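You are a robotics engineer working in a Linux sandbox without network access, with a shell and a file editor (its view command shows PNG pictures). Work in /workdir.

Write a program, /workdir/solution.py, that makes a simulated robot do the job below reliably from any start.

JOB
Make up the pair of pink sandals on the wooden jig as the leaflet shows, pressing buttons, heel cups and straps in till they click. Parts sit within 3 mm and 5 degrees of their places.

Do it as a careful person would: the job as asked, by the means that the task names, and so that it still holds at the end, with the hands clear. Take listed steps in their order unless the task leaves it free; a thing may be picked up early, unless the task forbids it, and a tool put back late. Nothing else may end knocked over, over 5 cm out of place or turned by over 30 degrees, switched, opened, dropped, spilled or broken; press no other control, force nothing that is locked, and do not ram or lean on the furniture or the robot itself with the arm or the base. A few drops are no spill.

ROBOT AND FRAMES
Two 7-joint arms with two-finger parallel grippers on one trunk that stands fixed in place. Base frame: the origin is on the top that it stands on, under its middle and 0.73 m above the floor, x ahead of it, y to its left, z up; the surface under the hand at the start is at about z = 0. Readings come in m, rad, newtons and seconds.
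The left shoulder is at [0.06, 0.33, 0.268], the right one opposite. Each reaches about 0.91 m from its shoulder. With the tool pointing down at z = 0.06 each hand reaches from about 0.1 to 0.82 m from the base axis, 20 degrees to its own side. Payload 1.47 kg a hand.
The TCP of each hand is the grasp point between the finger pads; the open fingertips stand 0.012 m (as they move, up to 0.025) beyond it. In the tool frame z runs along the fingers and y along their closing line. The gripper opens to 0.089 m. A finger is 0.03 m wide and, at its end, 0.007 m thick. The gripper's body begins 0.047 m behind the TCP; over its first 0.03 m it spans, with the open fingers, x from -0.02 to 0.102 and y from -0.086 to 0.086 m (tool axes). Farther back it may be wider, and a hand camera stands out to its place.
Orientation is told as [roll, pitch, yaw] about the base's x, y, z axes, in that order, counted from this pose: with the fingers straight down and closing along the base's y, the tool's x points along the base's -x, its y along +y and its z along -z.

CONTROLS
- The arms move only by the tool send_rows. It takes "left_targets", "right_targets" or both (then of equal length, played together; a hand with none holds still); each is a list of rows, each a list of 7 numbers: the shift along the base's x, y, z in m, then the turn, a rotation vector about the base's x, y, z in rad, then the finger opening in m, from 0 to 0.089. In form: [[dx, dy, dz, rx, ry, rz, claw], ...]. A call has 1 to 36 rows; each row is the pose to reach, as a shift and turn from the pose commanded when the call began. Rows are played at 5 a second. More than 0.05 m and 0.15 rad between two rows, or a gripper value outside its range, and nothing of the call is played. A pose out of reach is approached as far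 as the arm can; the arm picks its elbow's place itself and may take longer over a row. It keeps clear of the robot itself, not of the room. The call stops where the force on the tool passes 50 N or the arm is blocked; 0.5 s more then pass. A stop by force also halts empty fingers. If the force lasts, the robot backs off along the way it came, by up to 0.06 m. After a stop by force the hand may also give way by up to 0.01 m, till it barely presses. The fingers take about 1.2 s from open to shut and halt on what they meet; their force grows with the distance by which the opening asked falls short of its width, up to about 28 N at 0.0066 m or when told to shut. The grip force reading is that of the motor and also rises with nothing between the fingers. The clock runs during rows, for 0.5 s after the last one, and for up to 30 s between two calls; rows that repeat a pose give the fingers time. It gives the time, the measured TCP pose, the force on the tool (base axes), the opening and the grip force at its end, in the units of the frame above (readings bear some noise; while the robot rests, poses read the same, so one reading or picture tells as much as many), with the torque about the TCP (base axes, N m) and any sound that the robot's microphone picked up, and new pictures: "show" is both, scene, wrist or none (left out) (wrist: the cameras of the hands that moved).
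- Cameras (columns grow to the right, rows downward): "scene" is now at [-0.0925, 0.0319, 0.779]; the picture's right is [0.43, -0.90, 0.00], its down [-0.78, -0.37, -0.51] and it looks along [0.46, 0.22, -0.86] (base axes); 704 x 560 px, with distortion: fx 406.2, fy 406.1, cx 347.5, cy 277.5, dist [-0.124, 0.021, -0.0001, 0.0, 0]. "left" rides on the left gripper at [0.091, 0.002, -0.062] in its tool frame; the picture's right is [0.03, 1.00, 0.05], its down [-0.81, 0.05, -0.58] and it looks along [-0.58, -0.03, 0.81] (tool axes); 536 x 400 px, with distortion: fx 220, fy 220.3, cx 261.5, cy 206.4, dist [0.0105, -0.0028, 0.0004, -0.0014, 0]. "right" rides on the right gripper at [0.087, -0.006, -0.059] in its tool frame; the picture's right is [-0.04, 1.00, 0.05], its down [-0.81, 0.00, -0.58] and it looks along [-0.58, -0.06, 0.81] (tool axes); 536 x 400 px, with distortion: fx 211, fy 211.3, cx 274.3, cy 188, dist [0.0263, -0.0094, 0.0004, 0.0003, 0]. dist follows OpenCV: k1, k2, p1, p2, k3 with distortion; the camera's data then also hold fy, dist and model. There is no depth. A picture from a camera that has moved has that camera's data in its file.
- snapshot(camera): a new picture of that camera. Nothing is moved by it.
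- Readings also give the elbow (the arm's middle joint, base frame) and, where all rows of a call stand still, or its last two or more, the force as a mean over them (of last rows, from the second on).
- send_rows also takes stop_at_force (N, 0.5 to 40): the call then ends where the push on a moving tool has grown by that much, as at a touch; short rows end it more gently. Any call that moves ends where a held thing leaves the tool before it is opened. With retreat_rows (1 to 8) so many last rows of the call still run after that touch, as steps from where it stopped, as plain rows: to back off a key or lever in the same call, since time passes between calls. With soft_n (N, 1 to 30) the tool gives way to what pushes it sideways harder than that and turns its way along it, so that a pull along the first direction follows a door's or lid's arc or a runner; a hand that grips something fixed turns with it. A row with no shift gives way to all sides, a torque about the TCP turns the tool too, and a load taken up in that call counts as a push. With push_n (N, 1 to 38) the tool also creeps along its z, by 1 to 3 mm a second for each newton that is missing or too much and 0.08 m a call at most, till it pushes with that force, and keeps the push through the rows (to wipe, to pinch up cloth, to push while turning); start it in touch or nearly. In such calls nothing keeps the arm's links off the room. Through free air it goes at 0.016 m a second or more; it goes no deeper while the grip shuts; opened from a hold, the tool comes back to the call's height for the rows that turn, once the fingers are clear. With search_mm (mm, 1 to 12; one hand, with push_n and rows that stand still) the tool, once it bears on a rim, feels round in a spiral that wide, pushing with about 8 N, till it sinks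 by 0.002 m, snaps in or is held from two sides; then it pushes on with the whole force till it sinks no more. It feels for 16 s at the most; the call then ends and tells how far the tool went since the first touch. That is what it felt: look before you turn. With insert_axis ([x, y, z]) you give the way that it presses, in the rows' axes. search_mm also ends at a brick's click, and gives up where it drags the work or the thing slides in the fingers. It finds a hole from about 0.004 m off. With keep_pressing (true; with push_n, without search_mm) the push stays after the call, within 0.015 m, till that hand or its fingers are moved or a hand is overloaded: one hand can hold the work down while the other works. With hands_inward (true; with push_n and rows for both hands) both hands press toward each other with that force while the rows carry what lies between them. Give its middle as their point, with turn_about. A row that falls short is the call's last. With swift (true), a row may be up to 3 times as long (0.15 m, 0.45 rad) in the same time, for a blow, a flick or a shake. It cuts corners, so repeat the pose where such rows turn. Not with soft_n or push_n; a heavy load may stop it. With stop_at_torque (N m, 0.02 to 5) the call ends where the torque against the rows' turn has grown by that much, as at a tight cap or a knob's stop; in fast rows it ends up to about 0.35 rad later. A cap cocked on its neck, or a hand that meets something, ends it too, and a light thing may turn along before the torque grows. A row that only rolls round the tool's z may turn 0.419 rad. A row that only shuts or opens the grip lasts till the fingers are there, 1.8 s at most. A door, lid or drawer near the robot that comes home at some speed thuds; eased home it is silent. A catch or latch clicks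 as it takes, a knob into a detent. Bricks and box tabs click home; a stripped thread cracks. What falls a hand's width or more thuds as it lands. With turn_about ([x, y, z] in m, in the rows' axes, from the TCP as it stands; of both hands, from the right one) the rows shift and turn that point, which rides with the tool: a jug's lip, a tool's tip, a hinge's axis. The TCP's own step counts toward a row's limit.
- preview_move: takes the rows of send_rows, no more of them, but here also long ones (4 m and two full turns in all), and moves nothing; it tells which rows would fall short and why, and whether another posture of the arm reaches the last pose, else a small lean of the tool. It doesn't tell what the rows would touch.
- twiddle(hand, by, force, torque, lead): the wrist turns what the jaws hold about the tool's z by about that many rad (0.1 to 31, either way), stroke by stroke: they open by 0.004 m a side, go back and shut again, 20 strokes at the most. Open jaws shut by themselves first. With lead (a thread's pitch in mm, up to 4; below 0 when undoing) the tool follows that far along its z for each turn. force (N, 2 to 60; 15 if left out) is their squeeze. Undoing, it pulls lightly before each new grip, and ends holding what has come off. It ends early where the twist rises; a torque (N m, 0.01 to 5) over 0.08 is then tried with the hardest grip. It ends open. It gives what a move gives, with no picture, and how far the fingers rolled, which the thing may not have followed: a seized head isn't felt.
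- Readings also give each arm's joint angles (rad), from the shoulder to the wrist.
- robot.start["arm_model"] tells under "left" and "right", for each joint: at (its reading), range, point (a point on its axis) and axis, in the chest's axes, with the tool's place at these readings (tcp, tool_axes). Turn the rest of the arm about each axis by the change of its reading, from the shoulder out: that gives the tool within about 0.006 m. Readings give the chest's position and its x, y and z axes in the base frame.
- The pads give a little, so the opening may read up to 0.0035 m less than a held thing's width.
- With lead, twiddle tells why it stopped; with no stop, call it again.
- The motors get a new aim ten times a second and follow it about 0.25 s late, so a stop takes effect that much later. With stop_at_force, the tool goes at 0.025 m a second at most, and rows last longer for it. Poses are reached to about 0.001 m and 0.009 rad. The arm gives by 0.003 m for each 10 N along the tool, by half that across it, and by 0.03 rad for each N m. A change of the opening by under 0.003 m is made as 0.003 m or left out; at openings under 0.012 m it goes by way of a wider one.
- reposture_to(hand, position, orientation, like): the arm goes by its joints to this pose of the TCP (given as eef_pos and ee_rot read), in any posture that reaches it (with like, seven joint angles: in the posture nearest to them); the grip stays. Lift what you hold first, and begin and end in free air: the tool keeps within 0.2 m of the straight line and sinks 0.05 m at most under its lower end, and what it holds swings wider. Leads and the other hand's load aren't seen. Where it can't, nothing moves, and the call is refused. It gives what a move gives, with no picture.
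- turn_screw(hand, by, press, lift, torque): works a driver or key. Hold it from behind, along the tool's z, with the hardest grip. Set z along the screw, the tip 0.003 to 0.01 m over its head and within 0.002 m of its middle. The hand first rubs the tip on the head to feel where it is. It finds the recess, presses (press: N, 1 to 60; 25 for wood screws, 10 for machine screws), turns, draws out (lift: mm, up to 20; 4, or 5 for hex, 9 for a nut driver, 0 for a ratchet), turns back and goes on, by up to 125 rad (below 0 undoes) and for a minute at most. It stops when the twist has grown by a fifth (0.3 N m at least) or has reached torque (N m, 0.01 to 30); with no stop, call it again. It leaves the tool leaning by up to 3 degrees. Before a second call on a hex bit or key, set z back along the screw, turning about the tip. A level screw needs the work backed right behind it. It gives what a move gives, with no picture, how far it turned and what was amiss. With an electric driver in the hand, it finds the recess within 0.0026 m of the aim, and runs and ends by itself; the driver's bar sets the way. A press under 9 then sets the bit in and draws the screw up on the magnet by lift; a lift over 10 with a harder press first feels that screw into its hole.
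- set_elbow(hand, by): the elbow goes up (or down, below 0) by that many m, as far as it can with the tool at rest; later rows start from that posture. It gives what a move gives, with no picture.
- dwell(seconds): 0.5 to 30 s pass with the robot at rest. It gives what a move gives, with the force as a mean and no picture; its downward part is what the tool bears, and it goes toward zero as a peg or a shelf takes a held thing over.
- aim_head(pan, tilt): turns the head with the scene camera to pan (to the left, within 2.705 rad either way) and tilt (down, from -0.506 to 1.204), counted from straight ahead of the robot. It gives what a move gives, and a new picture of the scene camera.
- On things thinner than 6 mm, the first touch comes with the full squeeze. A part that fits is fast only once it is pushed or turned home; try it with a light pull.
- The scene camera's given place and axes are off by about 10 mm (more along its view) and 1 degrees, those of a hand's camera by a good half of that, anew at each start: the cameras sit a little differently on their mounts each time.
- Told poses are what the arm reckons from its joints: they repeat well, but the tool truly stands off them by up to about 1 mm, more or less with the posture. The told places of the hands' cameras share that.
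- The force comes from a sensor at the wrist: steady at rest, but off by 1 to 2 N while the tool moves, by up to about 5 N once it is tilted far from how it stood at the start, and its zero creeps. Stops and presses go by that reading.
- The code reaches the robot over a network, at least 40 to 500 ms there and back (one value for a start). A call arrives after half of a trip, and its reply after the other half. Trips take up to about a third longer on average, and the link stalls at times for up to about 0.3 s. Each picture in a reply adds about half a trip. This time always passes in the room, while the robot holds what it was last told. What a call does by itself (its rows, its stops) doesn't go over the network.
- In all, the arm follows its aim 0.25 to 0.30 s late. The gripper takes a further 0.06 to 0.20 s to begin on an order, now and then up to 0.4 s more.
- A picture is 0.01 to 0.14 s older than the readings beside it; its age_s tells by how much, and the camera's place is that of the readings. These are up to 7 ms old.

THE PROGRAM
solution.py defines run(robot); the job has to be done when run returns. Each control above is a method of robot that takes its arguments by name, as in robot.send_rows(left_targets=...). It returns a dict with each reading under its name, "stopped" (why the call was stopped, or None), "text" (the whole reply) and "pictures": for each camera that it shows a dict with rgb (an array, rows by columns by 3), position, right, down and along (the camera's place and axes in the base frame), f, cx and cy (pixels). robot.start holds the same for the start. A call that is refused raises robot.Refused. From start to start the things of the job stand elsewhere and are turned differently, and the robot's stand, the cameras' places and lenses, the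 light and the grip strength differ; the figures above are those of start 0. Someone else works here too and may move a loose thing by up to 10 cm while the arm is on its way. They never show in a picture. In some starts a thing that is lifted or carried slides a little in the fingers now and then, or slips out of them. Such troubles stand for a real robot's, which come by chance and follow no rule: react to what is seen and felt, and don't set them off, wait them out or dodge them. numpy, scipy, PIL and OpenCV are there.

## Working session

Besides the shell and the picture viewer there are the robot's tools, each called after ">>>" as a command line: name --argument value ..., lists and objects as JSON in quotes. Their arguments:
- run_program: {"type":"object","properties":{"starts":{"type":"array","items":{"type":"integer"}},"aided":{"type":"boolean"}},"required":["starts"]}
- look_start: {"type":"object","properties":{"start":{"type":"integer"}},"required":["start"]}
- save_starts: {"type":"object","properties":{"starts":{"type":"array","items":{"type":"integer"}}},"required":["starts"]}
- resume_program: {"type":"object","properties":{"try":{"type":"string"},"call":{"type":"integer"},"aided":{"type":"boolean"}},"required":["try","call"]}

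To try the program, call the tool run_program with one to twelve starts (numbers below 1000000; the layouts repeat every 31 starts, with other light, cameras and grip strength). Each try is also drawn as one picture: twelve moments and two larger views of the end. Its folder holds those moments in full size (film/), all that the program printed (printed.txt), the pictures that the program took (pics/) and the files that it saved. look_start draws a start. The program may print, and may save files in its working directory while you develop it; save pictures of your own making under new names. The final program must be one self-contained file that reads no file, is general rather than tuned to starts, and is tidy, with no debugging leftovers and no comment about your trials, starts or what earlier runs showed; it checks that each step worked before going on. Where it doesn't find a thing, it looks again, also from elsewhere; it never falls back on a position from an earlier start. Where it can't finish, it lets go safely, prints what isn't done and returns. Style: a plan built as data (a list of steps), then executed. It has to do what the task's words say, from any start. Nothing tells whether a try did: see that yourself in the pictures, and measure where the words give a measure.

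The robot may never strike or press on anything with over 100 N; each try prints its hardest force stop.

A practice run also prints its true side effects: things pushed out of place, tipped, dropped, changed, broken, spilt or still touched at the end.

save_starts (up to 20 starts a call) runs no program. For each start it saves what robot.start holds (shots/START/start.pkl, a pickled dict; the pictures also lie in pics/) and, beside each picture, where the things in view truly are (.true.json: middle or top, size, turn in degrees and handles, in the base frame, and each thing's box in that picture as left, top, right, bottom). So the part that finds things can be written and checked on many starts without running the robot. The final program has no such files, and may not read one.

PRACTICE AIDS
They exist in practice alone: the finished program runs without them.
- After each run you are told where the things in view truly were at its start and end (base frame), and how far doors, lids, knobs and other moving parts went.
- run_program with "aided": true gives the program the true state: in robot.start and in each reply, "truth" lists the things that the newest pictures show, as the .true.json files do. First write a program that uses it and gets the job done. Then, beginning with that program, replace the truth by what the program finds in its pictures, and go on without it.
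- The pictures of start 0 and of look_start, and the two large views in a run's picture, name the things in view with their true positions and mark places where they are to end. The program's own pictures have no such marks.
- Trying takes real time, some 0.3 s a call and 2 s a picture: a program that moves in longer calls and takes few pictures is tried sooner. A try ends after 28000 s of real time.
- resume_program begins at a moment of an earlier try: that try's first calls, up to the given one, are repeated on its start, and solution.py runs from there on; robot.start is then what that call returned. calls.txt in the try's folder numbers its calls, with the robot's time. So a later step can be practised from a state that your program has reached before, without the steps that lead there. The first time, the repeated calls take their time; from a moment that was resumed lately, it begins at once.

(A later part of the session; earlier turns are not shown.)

View /workdir/v/sc0.jpg

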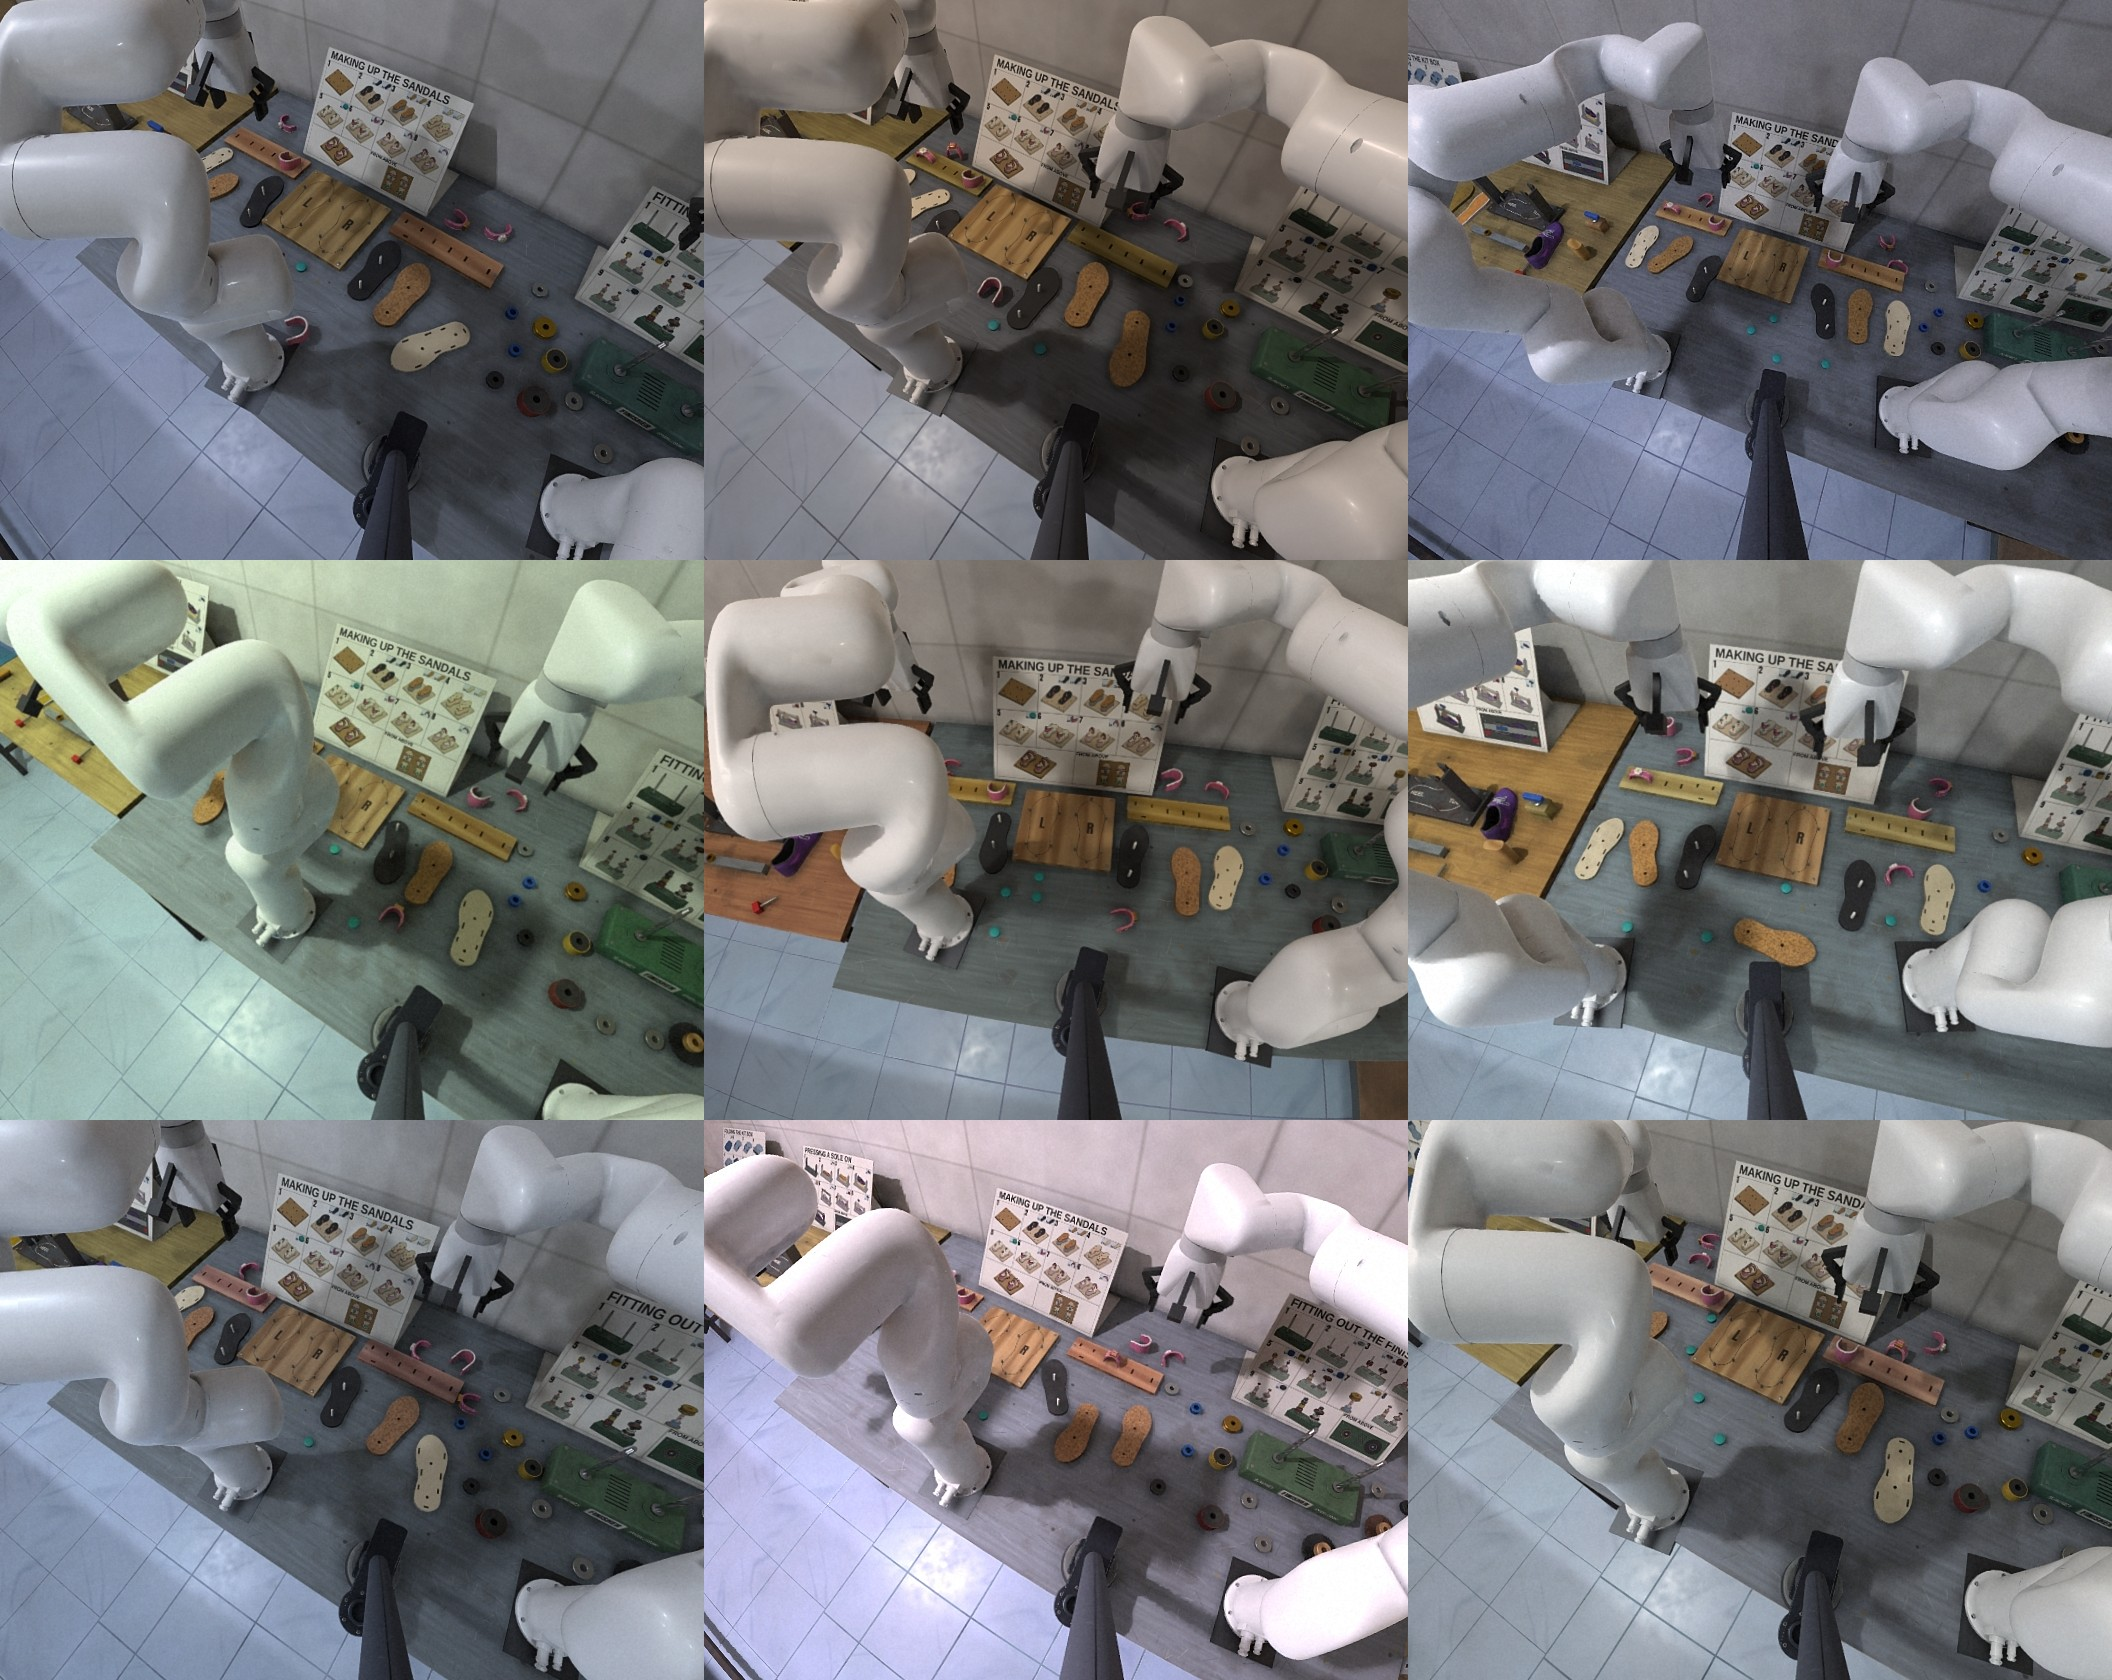

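```bash
cd /workdir; cat > xlib.py <<'E'
import numpy as np, pickle, time
from scipy.spatial.transform import Rotation as Rot
R0=np.diag([-1.,1,-1])
def rpy(r,p,y): return Rot.from_euler('xyz',[r,p,y]).as_matrix()@R0
D=np.radians
class X:
    def __init__(s,robot):
        s.r=robot; s.last=robot.start; s.n=0; s.log=[]
        s.w={h:robot.start[h+'_width'] for h in('left','right')}
    def pose(s,h): return np.array(s.last[h+'_eef_pos']),rpy(*s.last[h+'_ee_rot'])
    def go(s,h,p=None,R=None,w=None,step=0.04,astep=0.13,hold=0,**kw):
        p0,Ra=s.pose(h)
        p=p0 if p is None else np.array(p,float); R=Ra if R is None else R
        if w is not None: s.w[h]=w
        rv=Rot.from_matrix(R@Ra.T).as_rotvec(); d=p-p0
        n=max(1,int(np.ceil(max(np.linalg.norm(d)/step,np.linalg.norm(rv)/astep))))
        m=min(n,36-hold)
        rows=[[*map(float,d*(i+1)/n),*map(float,rv*(i+1)/n),float(min(s.w[h],0.089))] for i in range(m)]
        rows+=[rows[-1]]*hold
        s.last=s.r.send_rows(**{h+'_targets':rows},**kw)
        if s.last['stopped']: print('STOP',s.last['stopped'])
        elif m<n: return s.go(h,p,R,w,step,astep,hold,**kw)
        return s.last
    def snap(s,h,tag):
        r=s.r.snapshot(camera=h)
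        pic=dict(r['pictures'][h]); 
        if h!='scene': pic['tcp'],pic['R']=s.pose(h); pic['w']=s.last[h+'_width']; pic['q']=s.last[h+'_joint angles']
        pic['tag']=tag; pic['hand']=h; pic['truth']=r.get('truth')
        pickle.dump(pic,open('p%03d.pkl'%s.n,'wb')); s.n+=1
        return r
    def view(s,h,target,dist,yaw,pitch,roll=0):
        R=Rot.from_euler('z',yaw).as_matrix()@rpy(roll,pitch,0)
        c=np.array([.091,.002,-.062]); a=np.array([-.58,-.03,.81])
        p=np.array(target)-R@(a*dist)-R@c
        s.go(h,p,R,hold=1)
        q,Rq=s.pose(h); print('view',s.n,np.round(p,3),'err',np.round(q-p,4),np.round(Rot.from_matrix(Rq@R.T).as_rotvec(),3),s.last[h+'_joint angles'])
E
cat xlib.py > solution.py; cat >> solution.py <<'E'
def run(robot):
    x=X(robot); h='left'
    print(robot.start.get('truth'))
    t=time.time()
    x.go(h,[0.42,0.36,0.25],rpy(0,D(-20),D(-10)));print(x.last['text']); r=x.snap(h,'leaf'); print(r.keys(), r['text'])
    for y,z in [(0.44,0.24),(0.26,0.24),(0.44,0.17),(0.26,0.17),(0.44,0.11),(0.26,0.11)]:
        x.go(h,[0.50+(y-.35)*.17,y,z],rpy(0,D(-15),D(-10)),hold=1); x.snap(h,'leaf')
    x.go(h,[0.42,0.36,0.2],rpy(0,0,0))
    x.view(h,[0.44,0.36,0.01],0.2,D(-10),D(30)); x.snap(h,'jig')
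    x.view(h,[0.429,0.542,0.01],0.16,D(6),D(30)); x.snap(h,'outsole')
    x.view(h,[0.391,0.685,0.01],0.16,D(-22),D(30)); x.snap(h,'mid')
    x.view(h,[0.473,0.764,0.01],0.16,D(-28),D(30)); x.snap(h,'foot')
    x.view(h,[0.565,0.539,0.03],0.16,D(-10),D(10)); x.snap(h,'cup')
    x.view(h,[0.71,0.637,0.01],0.14,D(0),D(0)); x.snap(h,'flower')
    x.go(h,[0.42,0.5,0.2],rpy(0,0,0))
    x.view(h,[0.279,0.418,0.01],0.14,D(22),D(10)); x.snap(h,'buckle')
    x.go(h,[0.3,0.7,0.3],rpy(0,0,D(50)))
    x.snap('scene','scene')
    print(robot.preview_move(left_targets=[[0.1,0,0,0,0,0,.05],[0.8,0,0,0,0,0,.05]]))
    print('time',time.time()-t)
E
```

```text
(no output)
```

>>> run_program --starts '[0]' --aided true

```text
start 0: the program ran to its end; ended at 35 s after 33 calls; force stops 0; side effects: none; picture: runs/004_start0/film.png
truly, at the start (base frame, m): left black outsole middle [0.429, 0.542, 0.018], turned 6.0 degrees; left cork midsole middle [0.391, 0.685, 0.006], turned -22.0 degrees; left cream footbed middle [0.473, 0.764, 0.004], turned 152.0 degrees; right black outsole middle [0.363, 0.195, 0.018], turned -11.0 degrees; right cork midsole middle [0.33, 0.114, 0.006], turned -13.0 degrees; right cream footbed middle [0.244, 0.019, 0.004], turned 138.0 degrees; teal cushion button middle [0.253, 0.498, 0.005], turned -126.0 degrees; teal cushion button middle [0.271, 0.614, 0.005], turned 86.0 degrees; pink heel cup middle [0.565, 0.539, 0.026], turned -10.0 degrees; pink buckle strap middle [0.279, 0.418, 0.01], turned 22.0 degrees; pink flower strap middle [0.71, 0.637, 0.01], turned -37.0 degrees; teal cushion button middle [0.297, 0.351, 0.005], turned 119.0 degrees; pink heel cup middle [0.152, 0.277, 0.021], turned 123.0 degrees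; pink buckle strap middle [0.574, 0.068, 0.01], turned 164.0 degrees; pink flower strap middle [0.583, -0.034, 0.01], turned 38.0 degrees; finisher leaflet middle [0.541, -0.449, 0.124], turned -100.0 degrees
truly, at the end (base frame, m): left black outsole middle [0.429, 0.542, 0.018], turned 6.0 degrees; left cork midsole middle [0.391, 0.685, 0.006], turned -22.0 degrees; left cream footbed middle [0.473, 0.764, 0.004], turned 152.0 degrees; right black outsole middle [0.363, 0.195, 0.018], turned -11.0 degrees; right cork midsole middle [0.33, 0.114, 0.006], turned -13.0 degrees; right cream footbed middle [0.244, 0.019, 0.004], turned 138.0 degrees; teal cushion button middle [0.253, 0.498, 0.005], turned -126.0 degrees; teal cushion button middle [0.271, 0.614, 0.005], turned 86.0 degrees; pink heel cup middle [0.565, 0.539, 0.026], turned -10.0 degrees; pink buckle strap middle [0.279, 0.418, 0.01], turned 22.0 degrees; pink flower strap middle [0.71, 0.637, 0.01], turned -37.0 degrees; teal cushion button middle [0.297, 0.351, 0.005], turned 119.0 degrees; teal cushion button middle [0.218, 0.448, 0.005], turned -137.0 degrees; pink heel cup middle [0.152, 0.277, 0.021], turned 123.0 degrees; pink buckle strap middle [0.574, 0.068, 0.01], turned 164.0 degrees; pink flower strap middle [0.583, -0.034, 0.01], turned 38.0 degrees
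t by 0.567 m and 0.0 rad; no clear posture reaches the last pose from here)', 'truth': [{'name': 'left black outsole', 'centre': [0.429, 0.542, 0.018], 'size': [0.178, 0.072, 0.037], 'yaw': 6.0, 'tilt': 0, 'foot_top_z': [0.0, 0.037]}, {'name': 'left cork midsole', 'centre': [0.391, 0.685, 0.006], 'size': [0.178, 0.072, 0.013], 'yaw': -22.0, 'tilt': 0, 'foot_top_z': [0.0, 0.013]}, {'name': 'left cream footbed', 'centre': [0.473, 0.764, 0.004], 'size': [0.178, 0.072, 0.009], 'yaw': 152.0, 'tilt': 0, 'foot_top_z': [0.0, 0.009]}, {'name': 'right black outsole', 'centre': [0.363, 0.195, 0.018], 'size': [0.178, 0.072, 0.037], 'yaw': -11.0, 'tilt': 0, 'foot_top_z': [0.0, 0.037]}, {'name': 'right cork midsole', 'centre': [0.33, 0.114, 0.006], 'size': [0.178, 0.072, 0.013], 'yaw': -13.0, 'tilt': 0, 'foot_top_z': [0.0, 0.013]}, {'name': 'right cream footbed', 'centre': [0.244, 0.019, 0.004], 'size': [0.178, 0.072, 0.009], 'yaw': 138.0, 'tilt': 0, 'foot_top_z': [0.0, 0.009]}, {'name': 'teal cushion button', 'centre': [0.253, 0.498, 0.005], 'size': [0.024, 0.024, 0.01], 'yaw': -126.0, 'tilt': 0, 'foot_top_z': [0.0, 0.01]}, {'name': 'teal cushion button', 'centre': [0.271, 0.614, 0.005], 'size': [0.024, 0.024, 0.01], 'yaw': 86.0, 'tilt': 0, 'foot_top_z': [0.0, 0.01]}, {'name': 'pink heel cup', 'centre': [0.565, 0.539, 0.026], 'size': [0.048, 0.047, 0.042], 'yaw': -10.0, 'tilt': 0, 'foot_top_z': [0.004, 0.047]}, {'name': 'pink buckle strap', 'centre': [0.279, 0.418, 0.01], 'size': [0.019, 0.047, 0.053], 'yaw': 22.0, 'tilt': 90, 'foot_top_z': [0.0, 0.019]}, {'name': 'pink flower strap', 'centre': [0.71, 0.637, 0.01], 'size': [0.021, 0.062, 0.042], 'yaw': -37.0, 'tilt': 88, 'foot_top_z': [-0.001, 0.022]}, {'name': 'teal cushion button', 'centre': [0.297, 0.351, 0.005], 'size': [0.024, 0.024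, 0.01], 'yaw': 119.0, 'tilt': 0, 'foot_top_z': [0.0, 0.01]}, {'name': 'teal cushion button', 'centre': [0.218, 0.448, 0.005], 'size': [0.024, 0.024, 0.01], 'yaw': -137.0, 'tilt': 0, 'foot_top_z': [0.0, 0.01]}, {'name': 'pink heel cup', 'centre': [0.152, 0.277, 0.021], 'size': [0.048, 0.047, 0.042], 'yaw': 123.0, 'tilt': 0, 'foot_top_z': [0.0, 0.042]}, {'name': 'pink buckle strap', 'centre': [0.574, 0.068, 0.01], 'size': [0.019, 0.047, 0.053], 'yaw': 164.0, 'tilt': 90, 'foot_top_z': [0.0, 0.019]}, {'name': 'pink flower strap', 'centre': [0.583, -0.034, 0.01], 'size': [0.021, 0.062, 0.042], 'yaw': 38.0, 'tilt': 88, 'foot_top_z': [-0.001, 0.022]}], 'pictures': {}}
time 27.012869834899902
```

```bash
cd /workdir; ls runs/004_start0 runs/004_start0/pics; cut -c1-400 runs/004_start0/printed.txt | tail -n +2; cat runs/004_start0/calls.txt | head -8|cut -c1-300; cat > mos.py <<'E'
import sys,pickle,cv2,numpy as np
# mos.py out cols scale rot files...
out,cols,sc,rot=sys.argv[1],int(sys.argv[2]),float(sys.argv[3]),int(sys.argv[4])
ims=[]
for f in sys.argv[5:]:
    im=pickle.load(open(f,'rb'))['rgb'][...,::-1] if f.endswith('pkl') else cv2.imread(f)
    if rot: im=im[::-1,::-1]
    ims.append(cv2.resize(np.ascontiguousarray(im),None,fx=sc,fy=sc,interpolation=cv2.INTER_CUBIC if sc>=1 else cv2.INTER_AREA))
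H=max(i.shape[0] for i in ims);W=max(i.shape[1] for i in ims)
M=np.zeros((H*((len(ims)+cols-1)//cols),W*cols,3),np.uint8)
for k,i in enumerate(ims): M[k//cols*H:k//cols*H+i.shape[0],k%cols*W:k%cols*W+i.shape[1]]=i
cv2.imwrite(out,M)
E
python3 mos.py v/a.jpg 2 1.6 1 runs/004_start0/p00[1-6].pkl
```

```text
runs/004_start0:
calls.txt
film
film.png
p000.pkl
p001.pkl
p002.pkl
p003.pkl
p004.pkl
p005.pkl
p006.pkl
p007.pkl
p008.pkl
p009.pkl
p010.pkl
p011.pkl
p012.pkl
p013.pkl
p014.pkl
pics
printed.txt
solution.py

runs/004_start0/pics:
000_left.json
000_left.png
000_right.json
000_right.png
000_scene.json
000_scene.png
002_left.json
002_left.png
004_left.json
004_left.png
007_left.json
007_left.png
009_left.json
009_left.png
011_left.json
011_left.png
014_left.json
014_left.png
016_left.json
016_left.png
020_left.json
020_left.png
022_left.json
022_left.png
024_left.json
024_left.png
027_left.json
027_left.png
029_left.json
029_left.png
031_left.json
031_left.png
035_left.json
035_left.png
037_scene.json
037_scene.png
t: 1.6
left_eef_pos: [0.4195, 0.3592, 0.2506]
left_ee_rot: [0.005, -0.349, -0.176]
left_ft_force: [0.0, 0.1, 0.2]
left_wrist_torque: [-0.02, 0.02, 0.0]
left_width: 0.0889
left_gripper_force: 0.0
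left_joint angles: [-0.468, -0.677, 0.304, 2.642, 0.414, 0.859, 2.545]
left_elbow: [-0.0621, 0.2509, 0.528]
right_eef_pos: [0.434, -0.3301, 0.3228]
right_ee_rot: [0.0, 0.002, 0.0]
right_ft_force: [0.0, 0.1, 0.0]
right_wrist_torque: [-0.01, 0.0, -0.01]
right_width: 0.0889
right_gripper_force: 0.1
right_joint angles: [1.401, -0.834, -0.941, 2.073, -0.642, 1.63, -2.527]
right_elbow: [0.0689, -0.531, 0.4879]
left joints allow a turn about the tool's z of: [6.283, -1.047]
chest position: [-0.0001, 0.0, 0.268]
chest axes: [[1.0, 0.0, 0.0], [0.0, 1.0, 0.0], [0.0, 0.0, 1.0]]
head pan, tilt: [0.442, 1.04]
dict_keys(['stopped', 'text', 'taken', 'truth', 'pictures']) taken
view 7 [0.469 0.359 0.109] err [ 0.0005 -0.0003 -0.001 ] [-0.001  0.006  0.001] [-0.257, 0.382, 0.267, 1.904, -0.178, 1.398, 3.065]
view 8 [0.461 0.548 0.069] err [-0.0001  0.0007  0.0009] [ 0.002  0.001 -0.003] [-0.457, 0.552, 0.042, 1.744, -0.182, 1.353, 2.915]
view 9 [0.422 0.676 0.069] err [-0.0002 -0.0003 -0.0004] [-0.003 -0.003  0.005] [-0.59, 0.529, 0.003, 1.812, -0.464, 1.159, 2.44]
view 10 [0.503 0.751 0.069] err [-0.0003 -0.0001  0.0002] [-0.     0.003 -0.   ] [-0.583, 0.86, -0.019, 1.26, -0.463, 1.314, 2.241]
view 11 [0.575 0.54  0.097] err [-0.     -0.0003 -0.0005] [ 0.002 -0.002 -0.002] [-0.492, 0.548, 0.168, 1.663, -0.197, 1.096, 2.726]
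view 12 [0.72  0.639 0.061] err [-0.0067 -0.0042  0.0005] [ 0.     0.012 -0.01 ] [-0.463, 1.312, 0.127, 0.435, -0.131, 1.408, 2.724]
view 13 [0.295 0.427 0.059] err [-0.0002 -0.0005  0.0004] [-0.002 -0.001  0.   ] [-0.677, -0.274, 0.312, 2.843, 0.127, 0.738, 3.04]
{'stopped': None, 'text': 'left hand would fall short: row 2 (row 2: joint 1 at its end (1 is at the shoulder); short by 0.567 m and 0.0 rad; no clear posture reaches the last pose from here)', 'left hand would fall short': 'row 2 (row 2: joint 1 at its end (1 is at the shoulder); short by 0.567 m and 0.0 rad; no clear posture reaches the last pose from here)', 'truth': [{'name': 'left black outso
time 27.012869834899902
1 1.6 s send_rows
2 1.7 s snapshot
3 3.5 s send_rows
4 3.5 s snapshot
5 5.5 s send_rows
6 5.6 s snapshot
7 7.6 s send_rows
8 7.7 s snapshot
```

View /workdir/v/a.jpg

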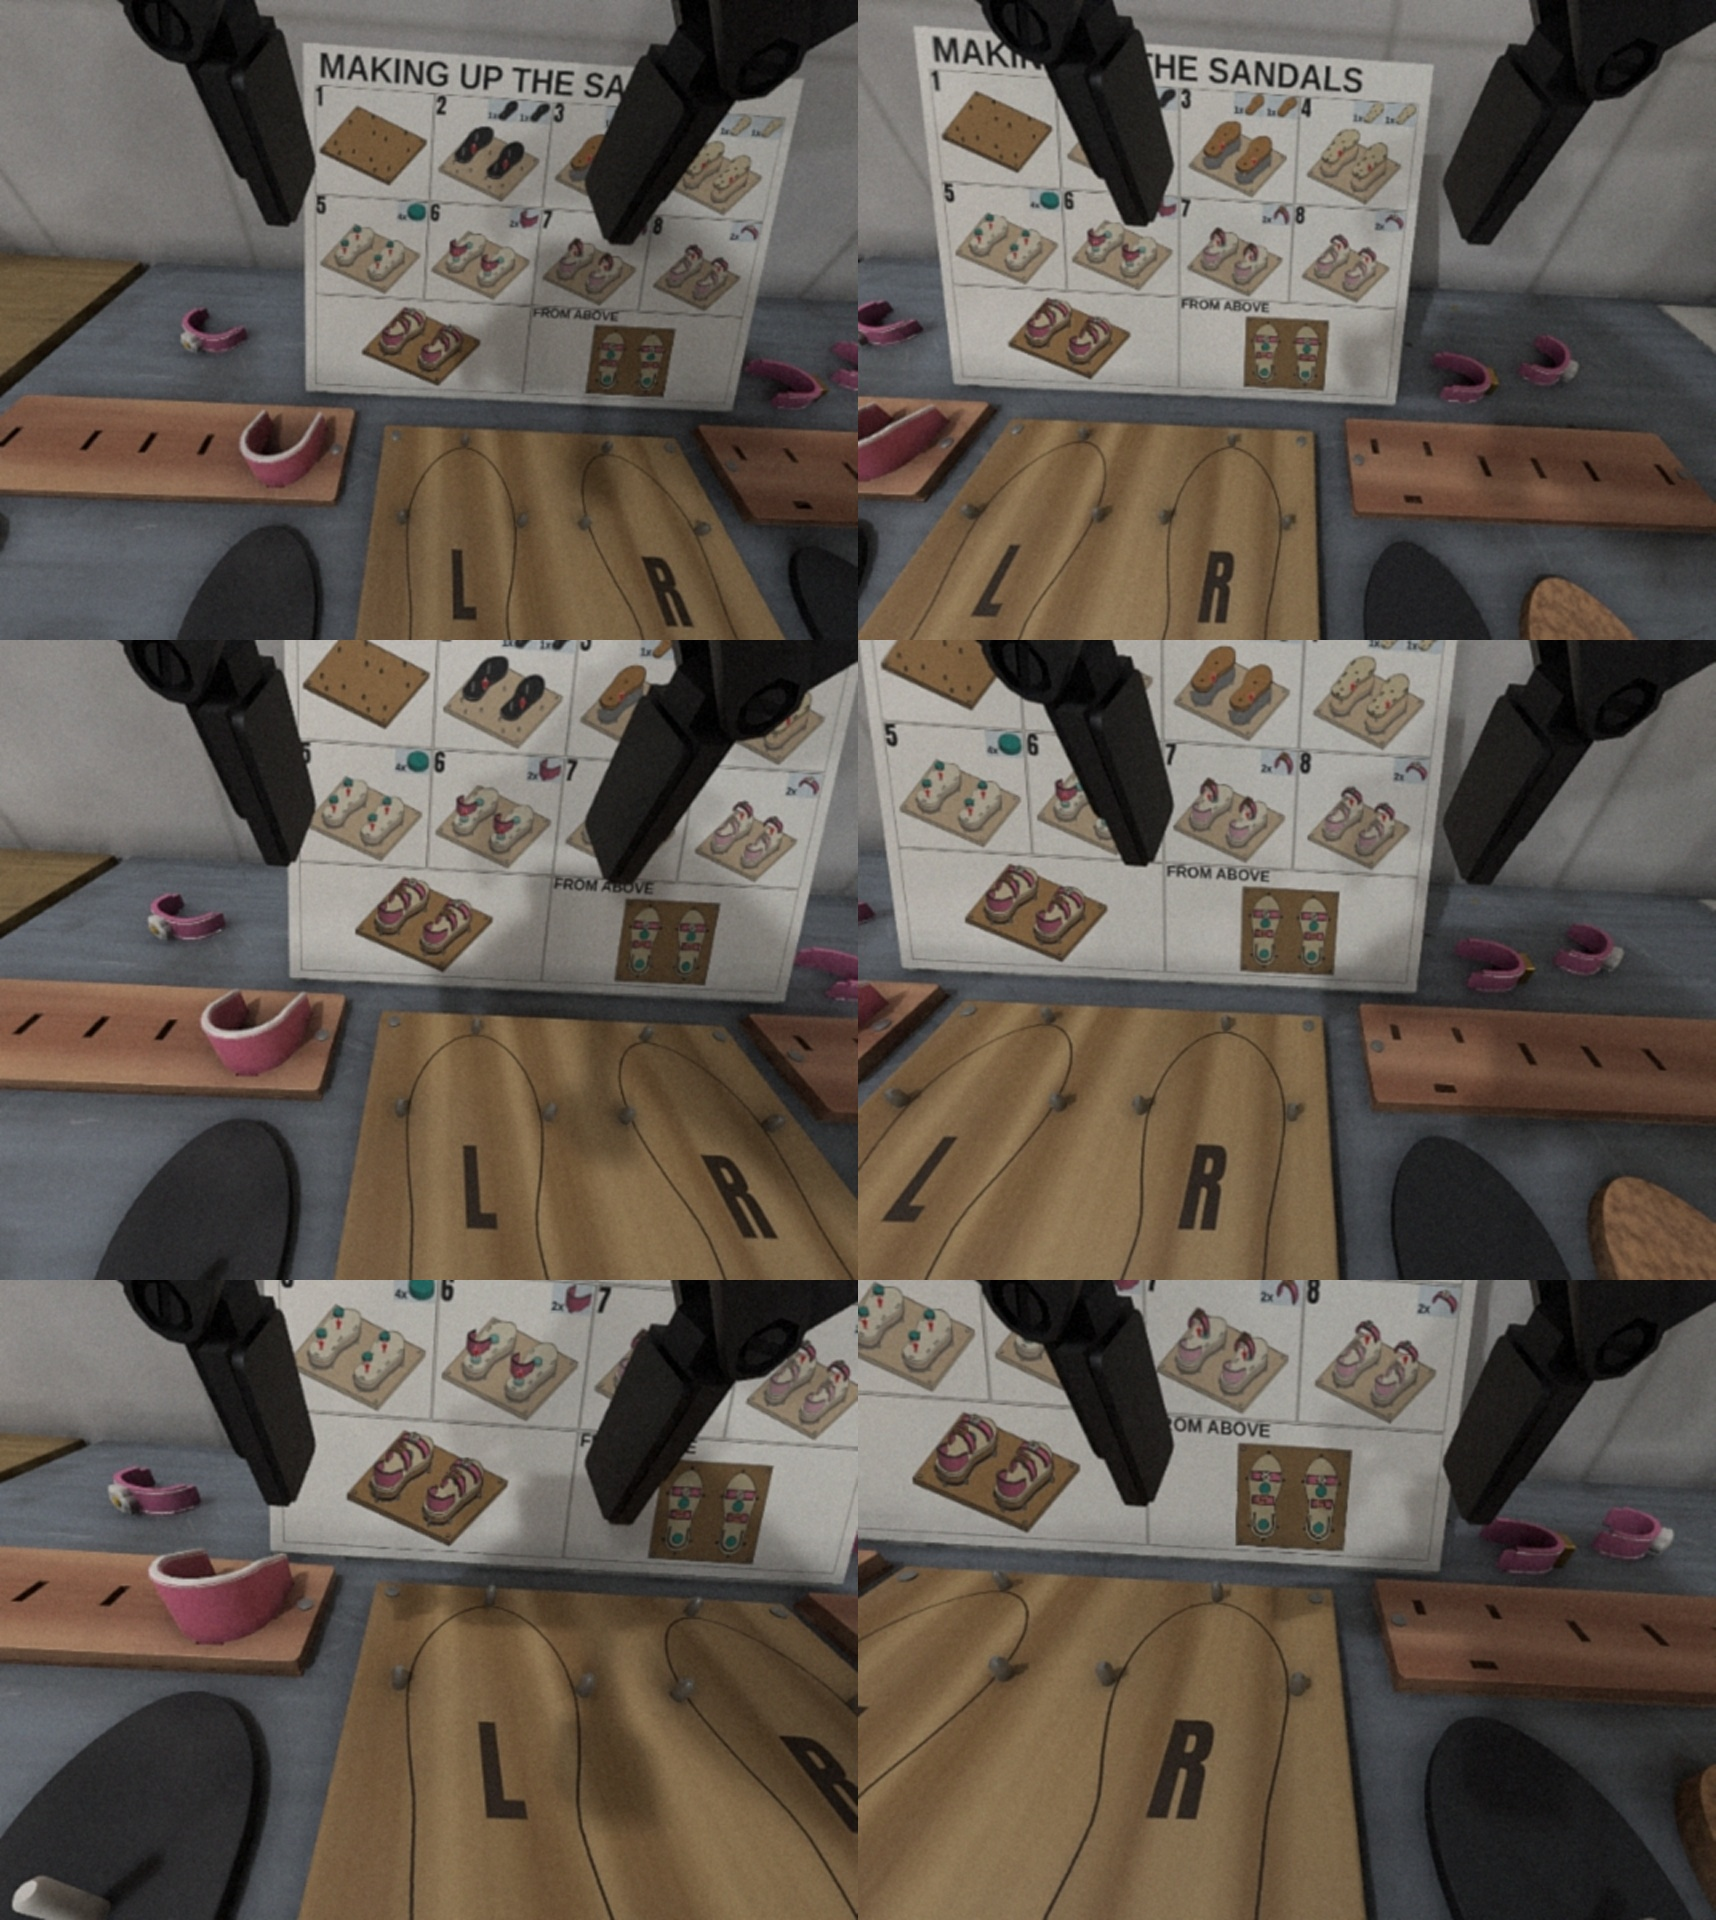

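```bash
cd /workdir; python3 mos.py v/a.jpg 2 1.6 1 runs/004_start0/p00[89].pkl runs/004_start0/p01[0-3].pkl
```

```text
(no output)
```

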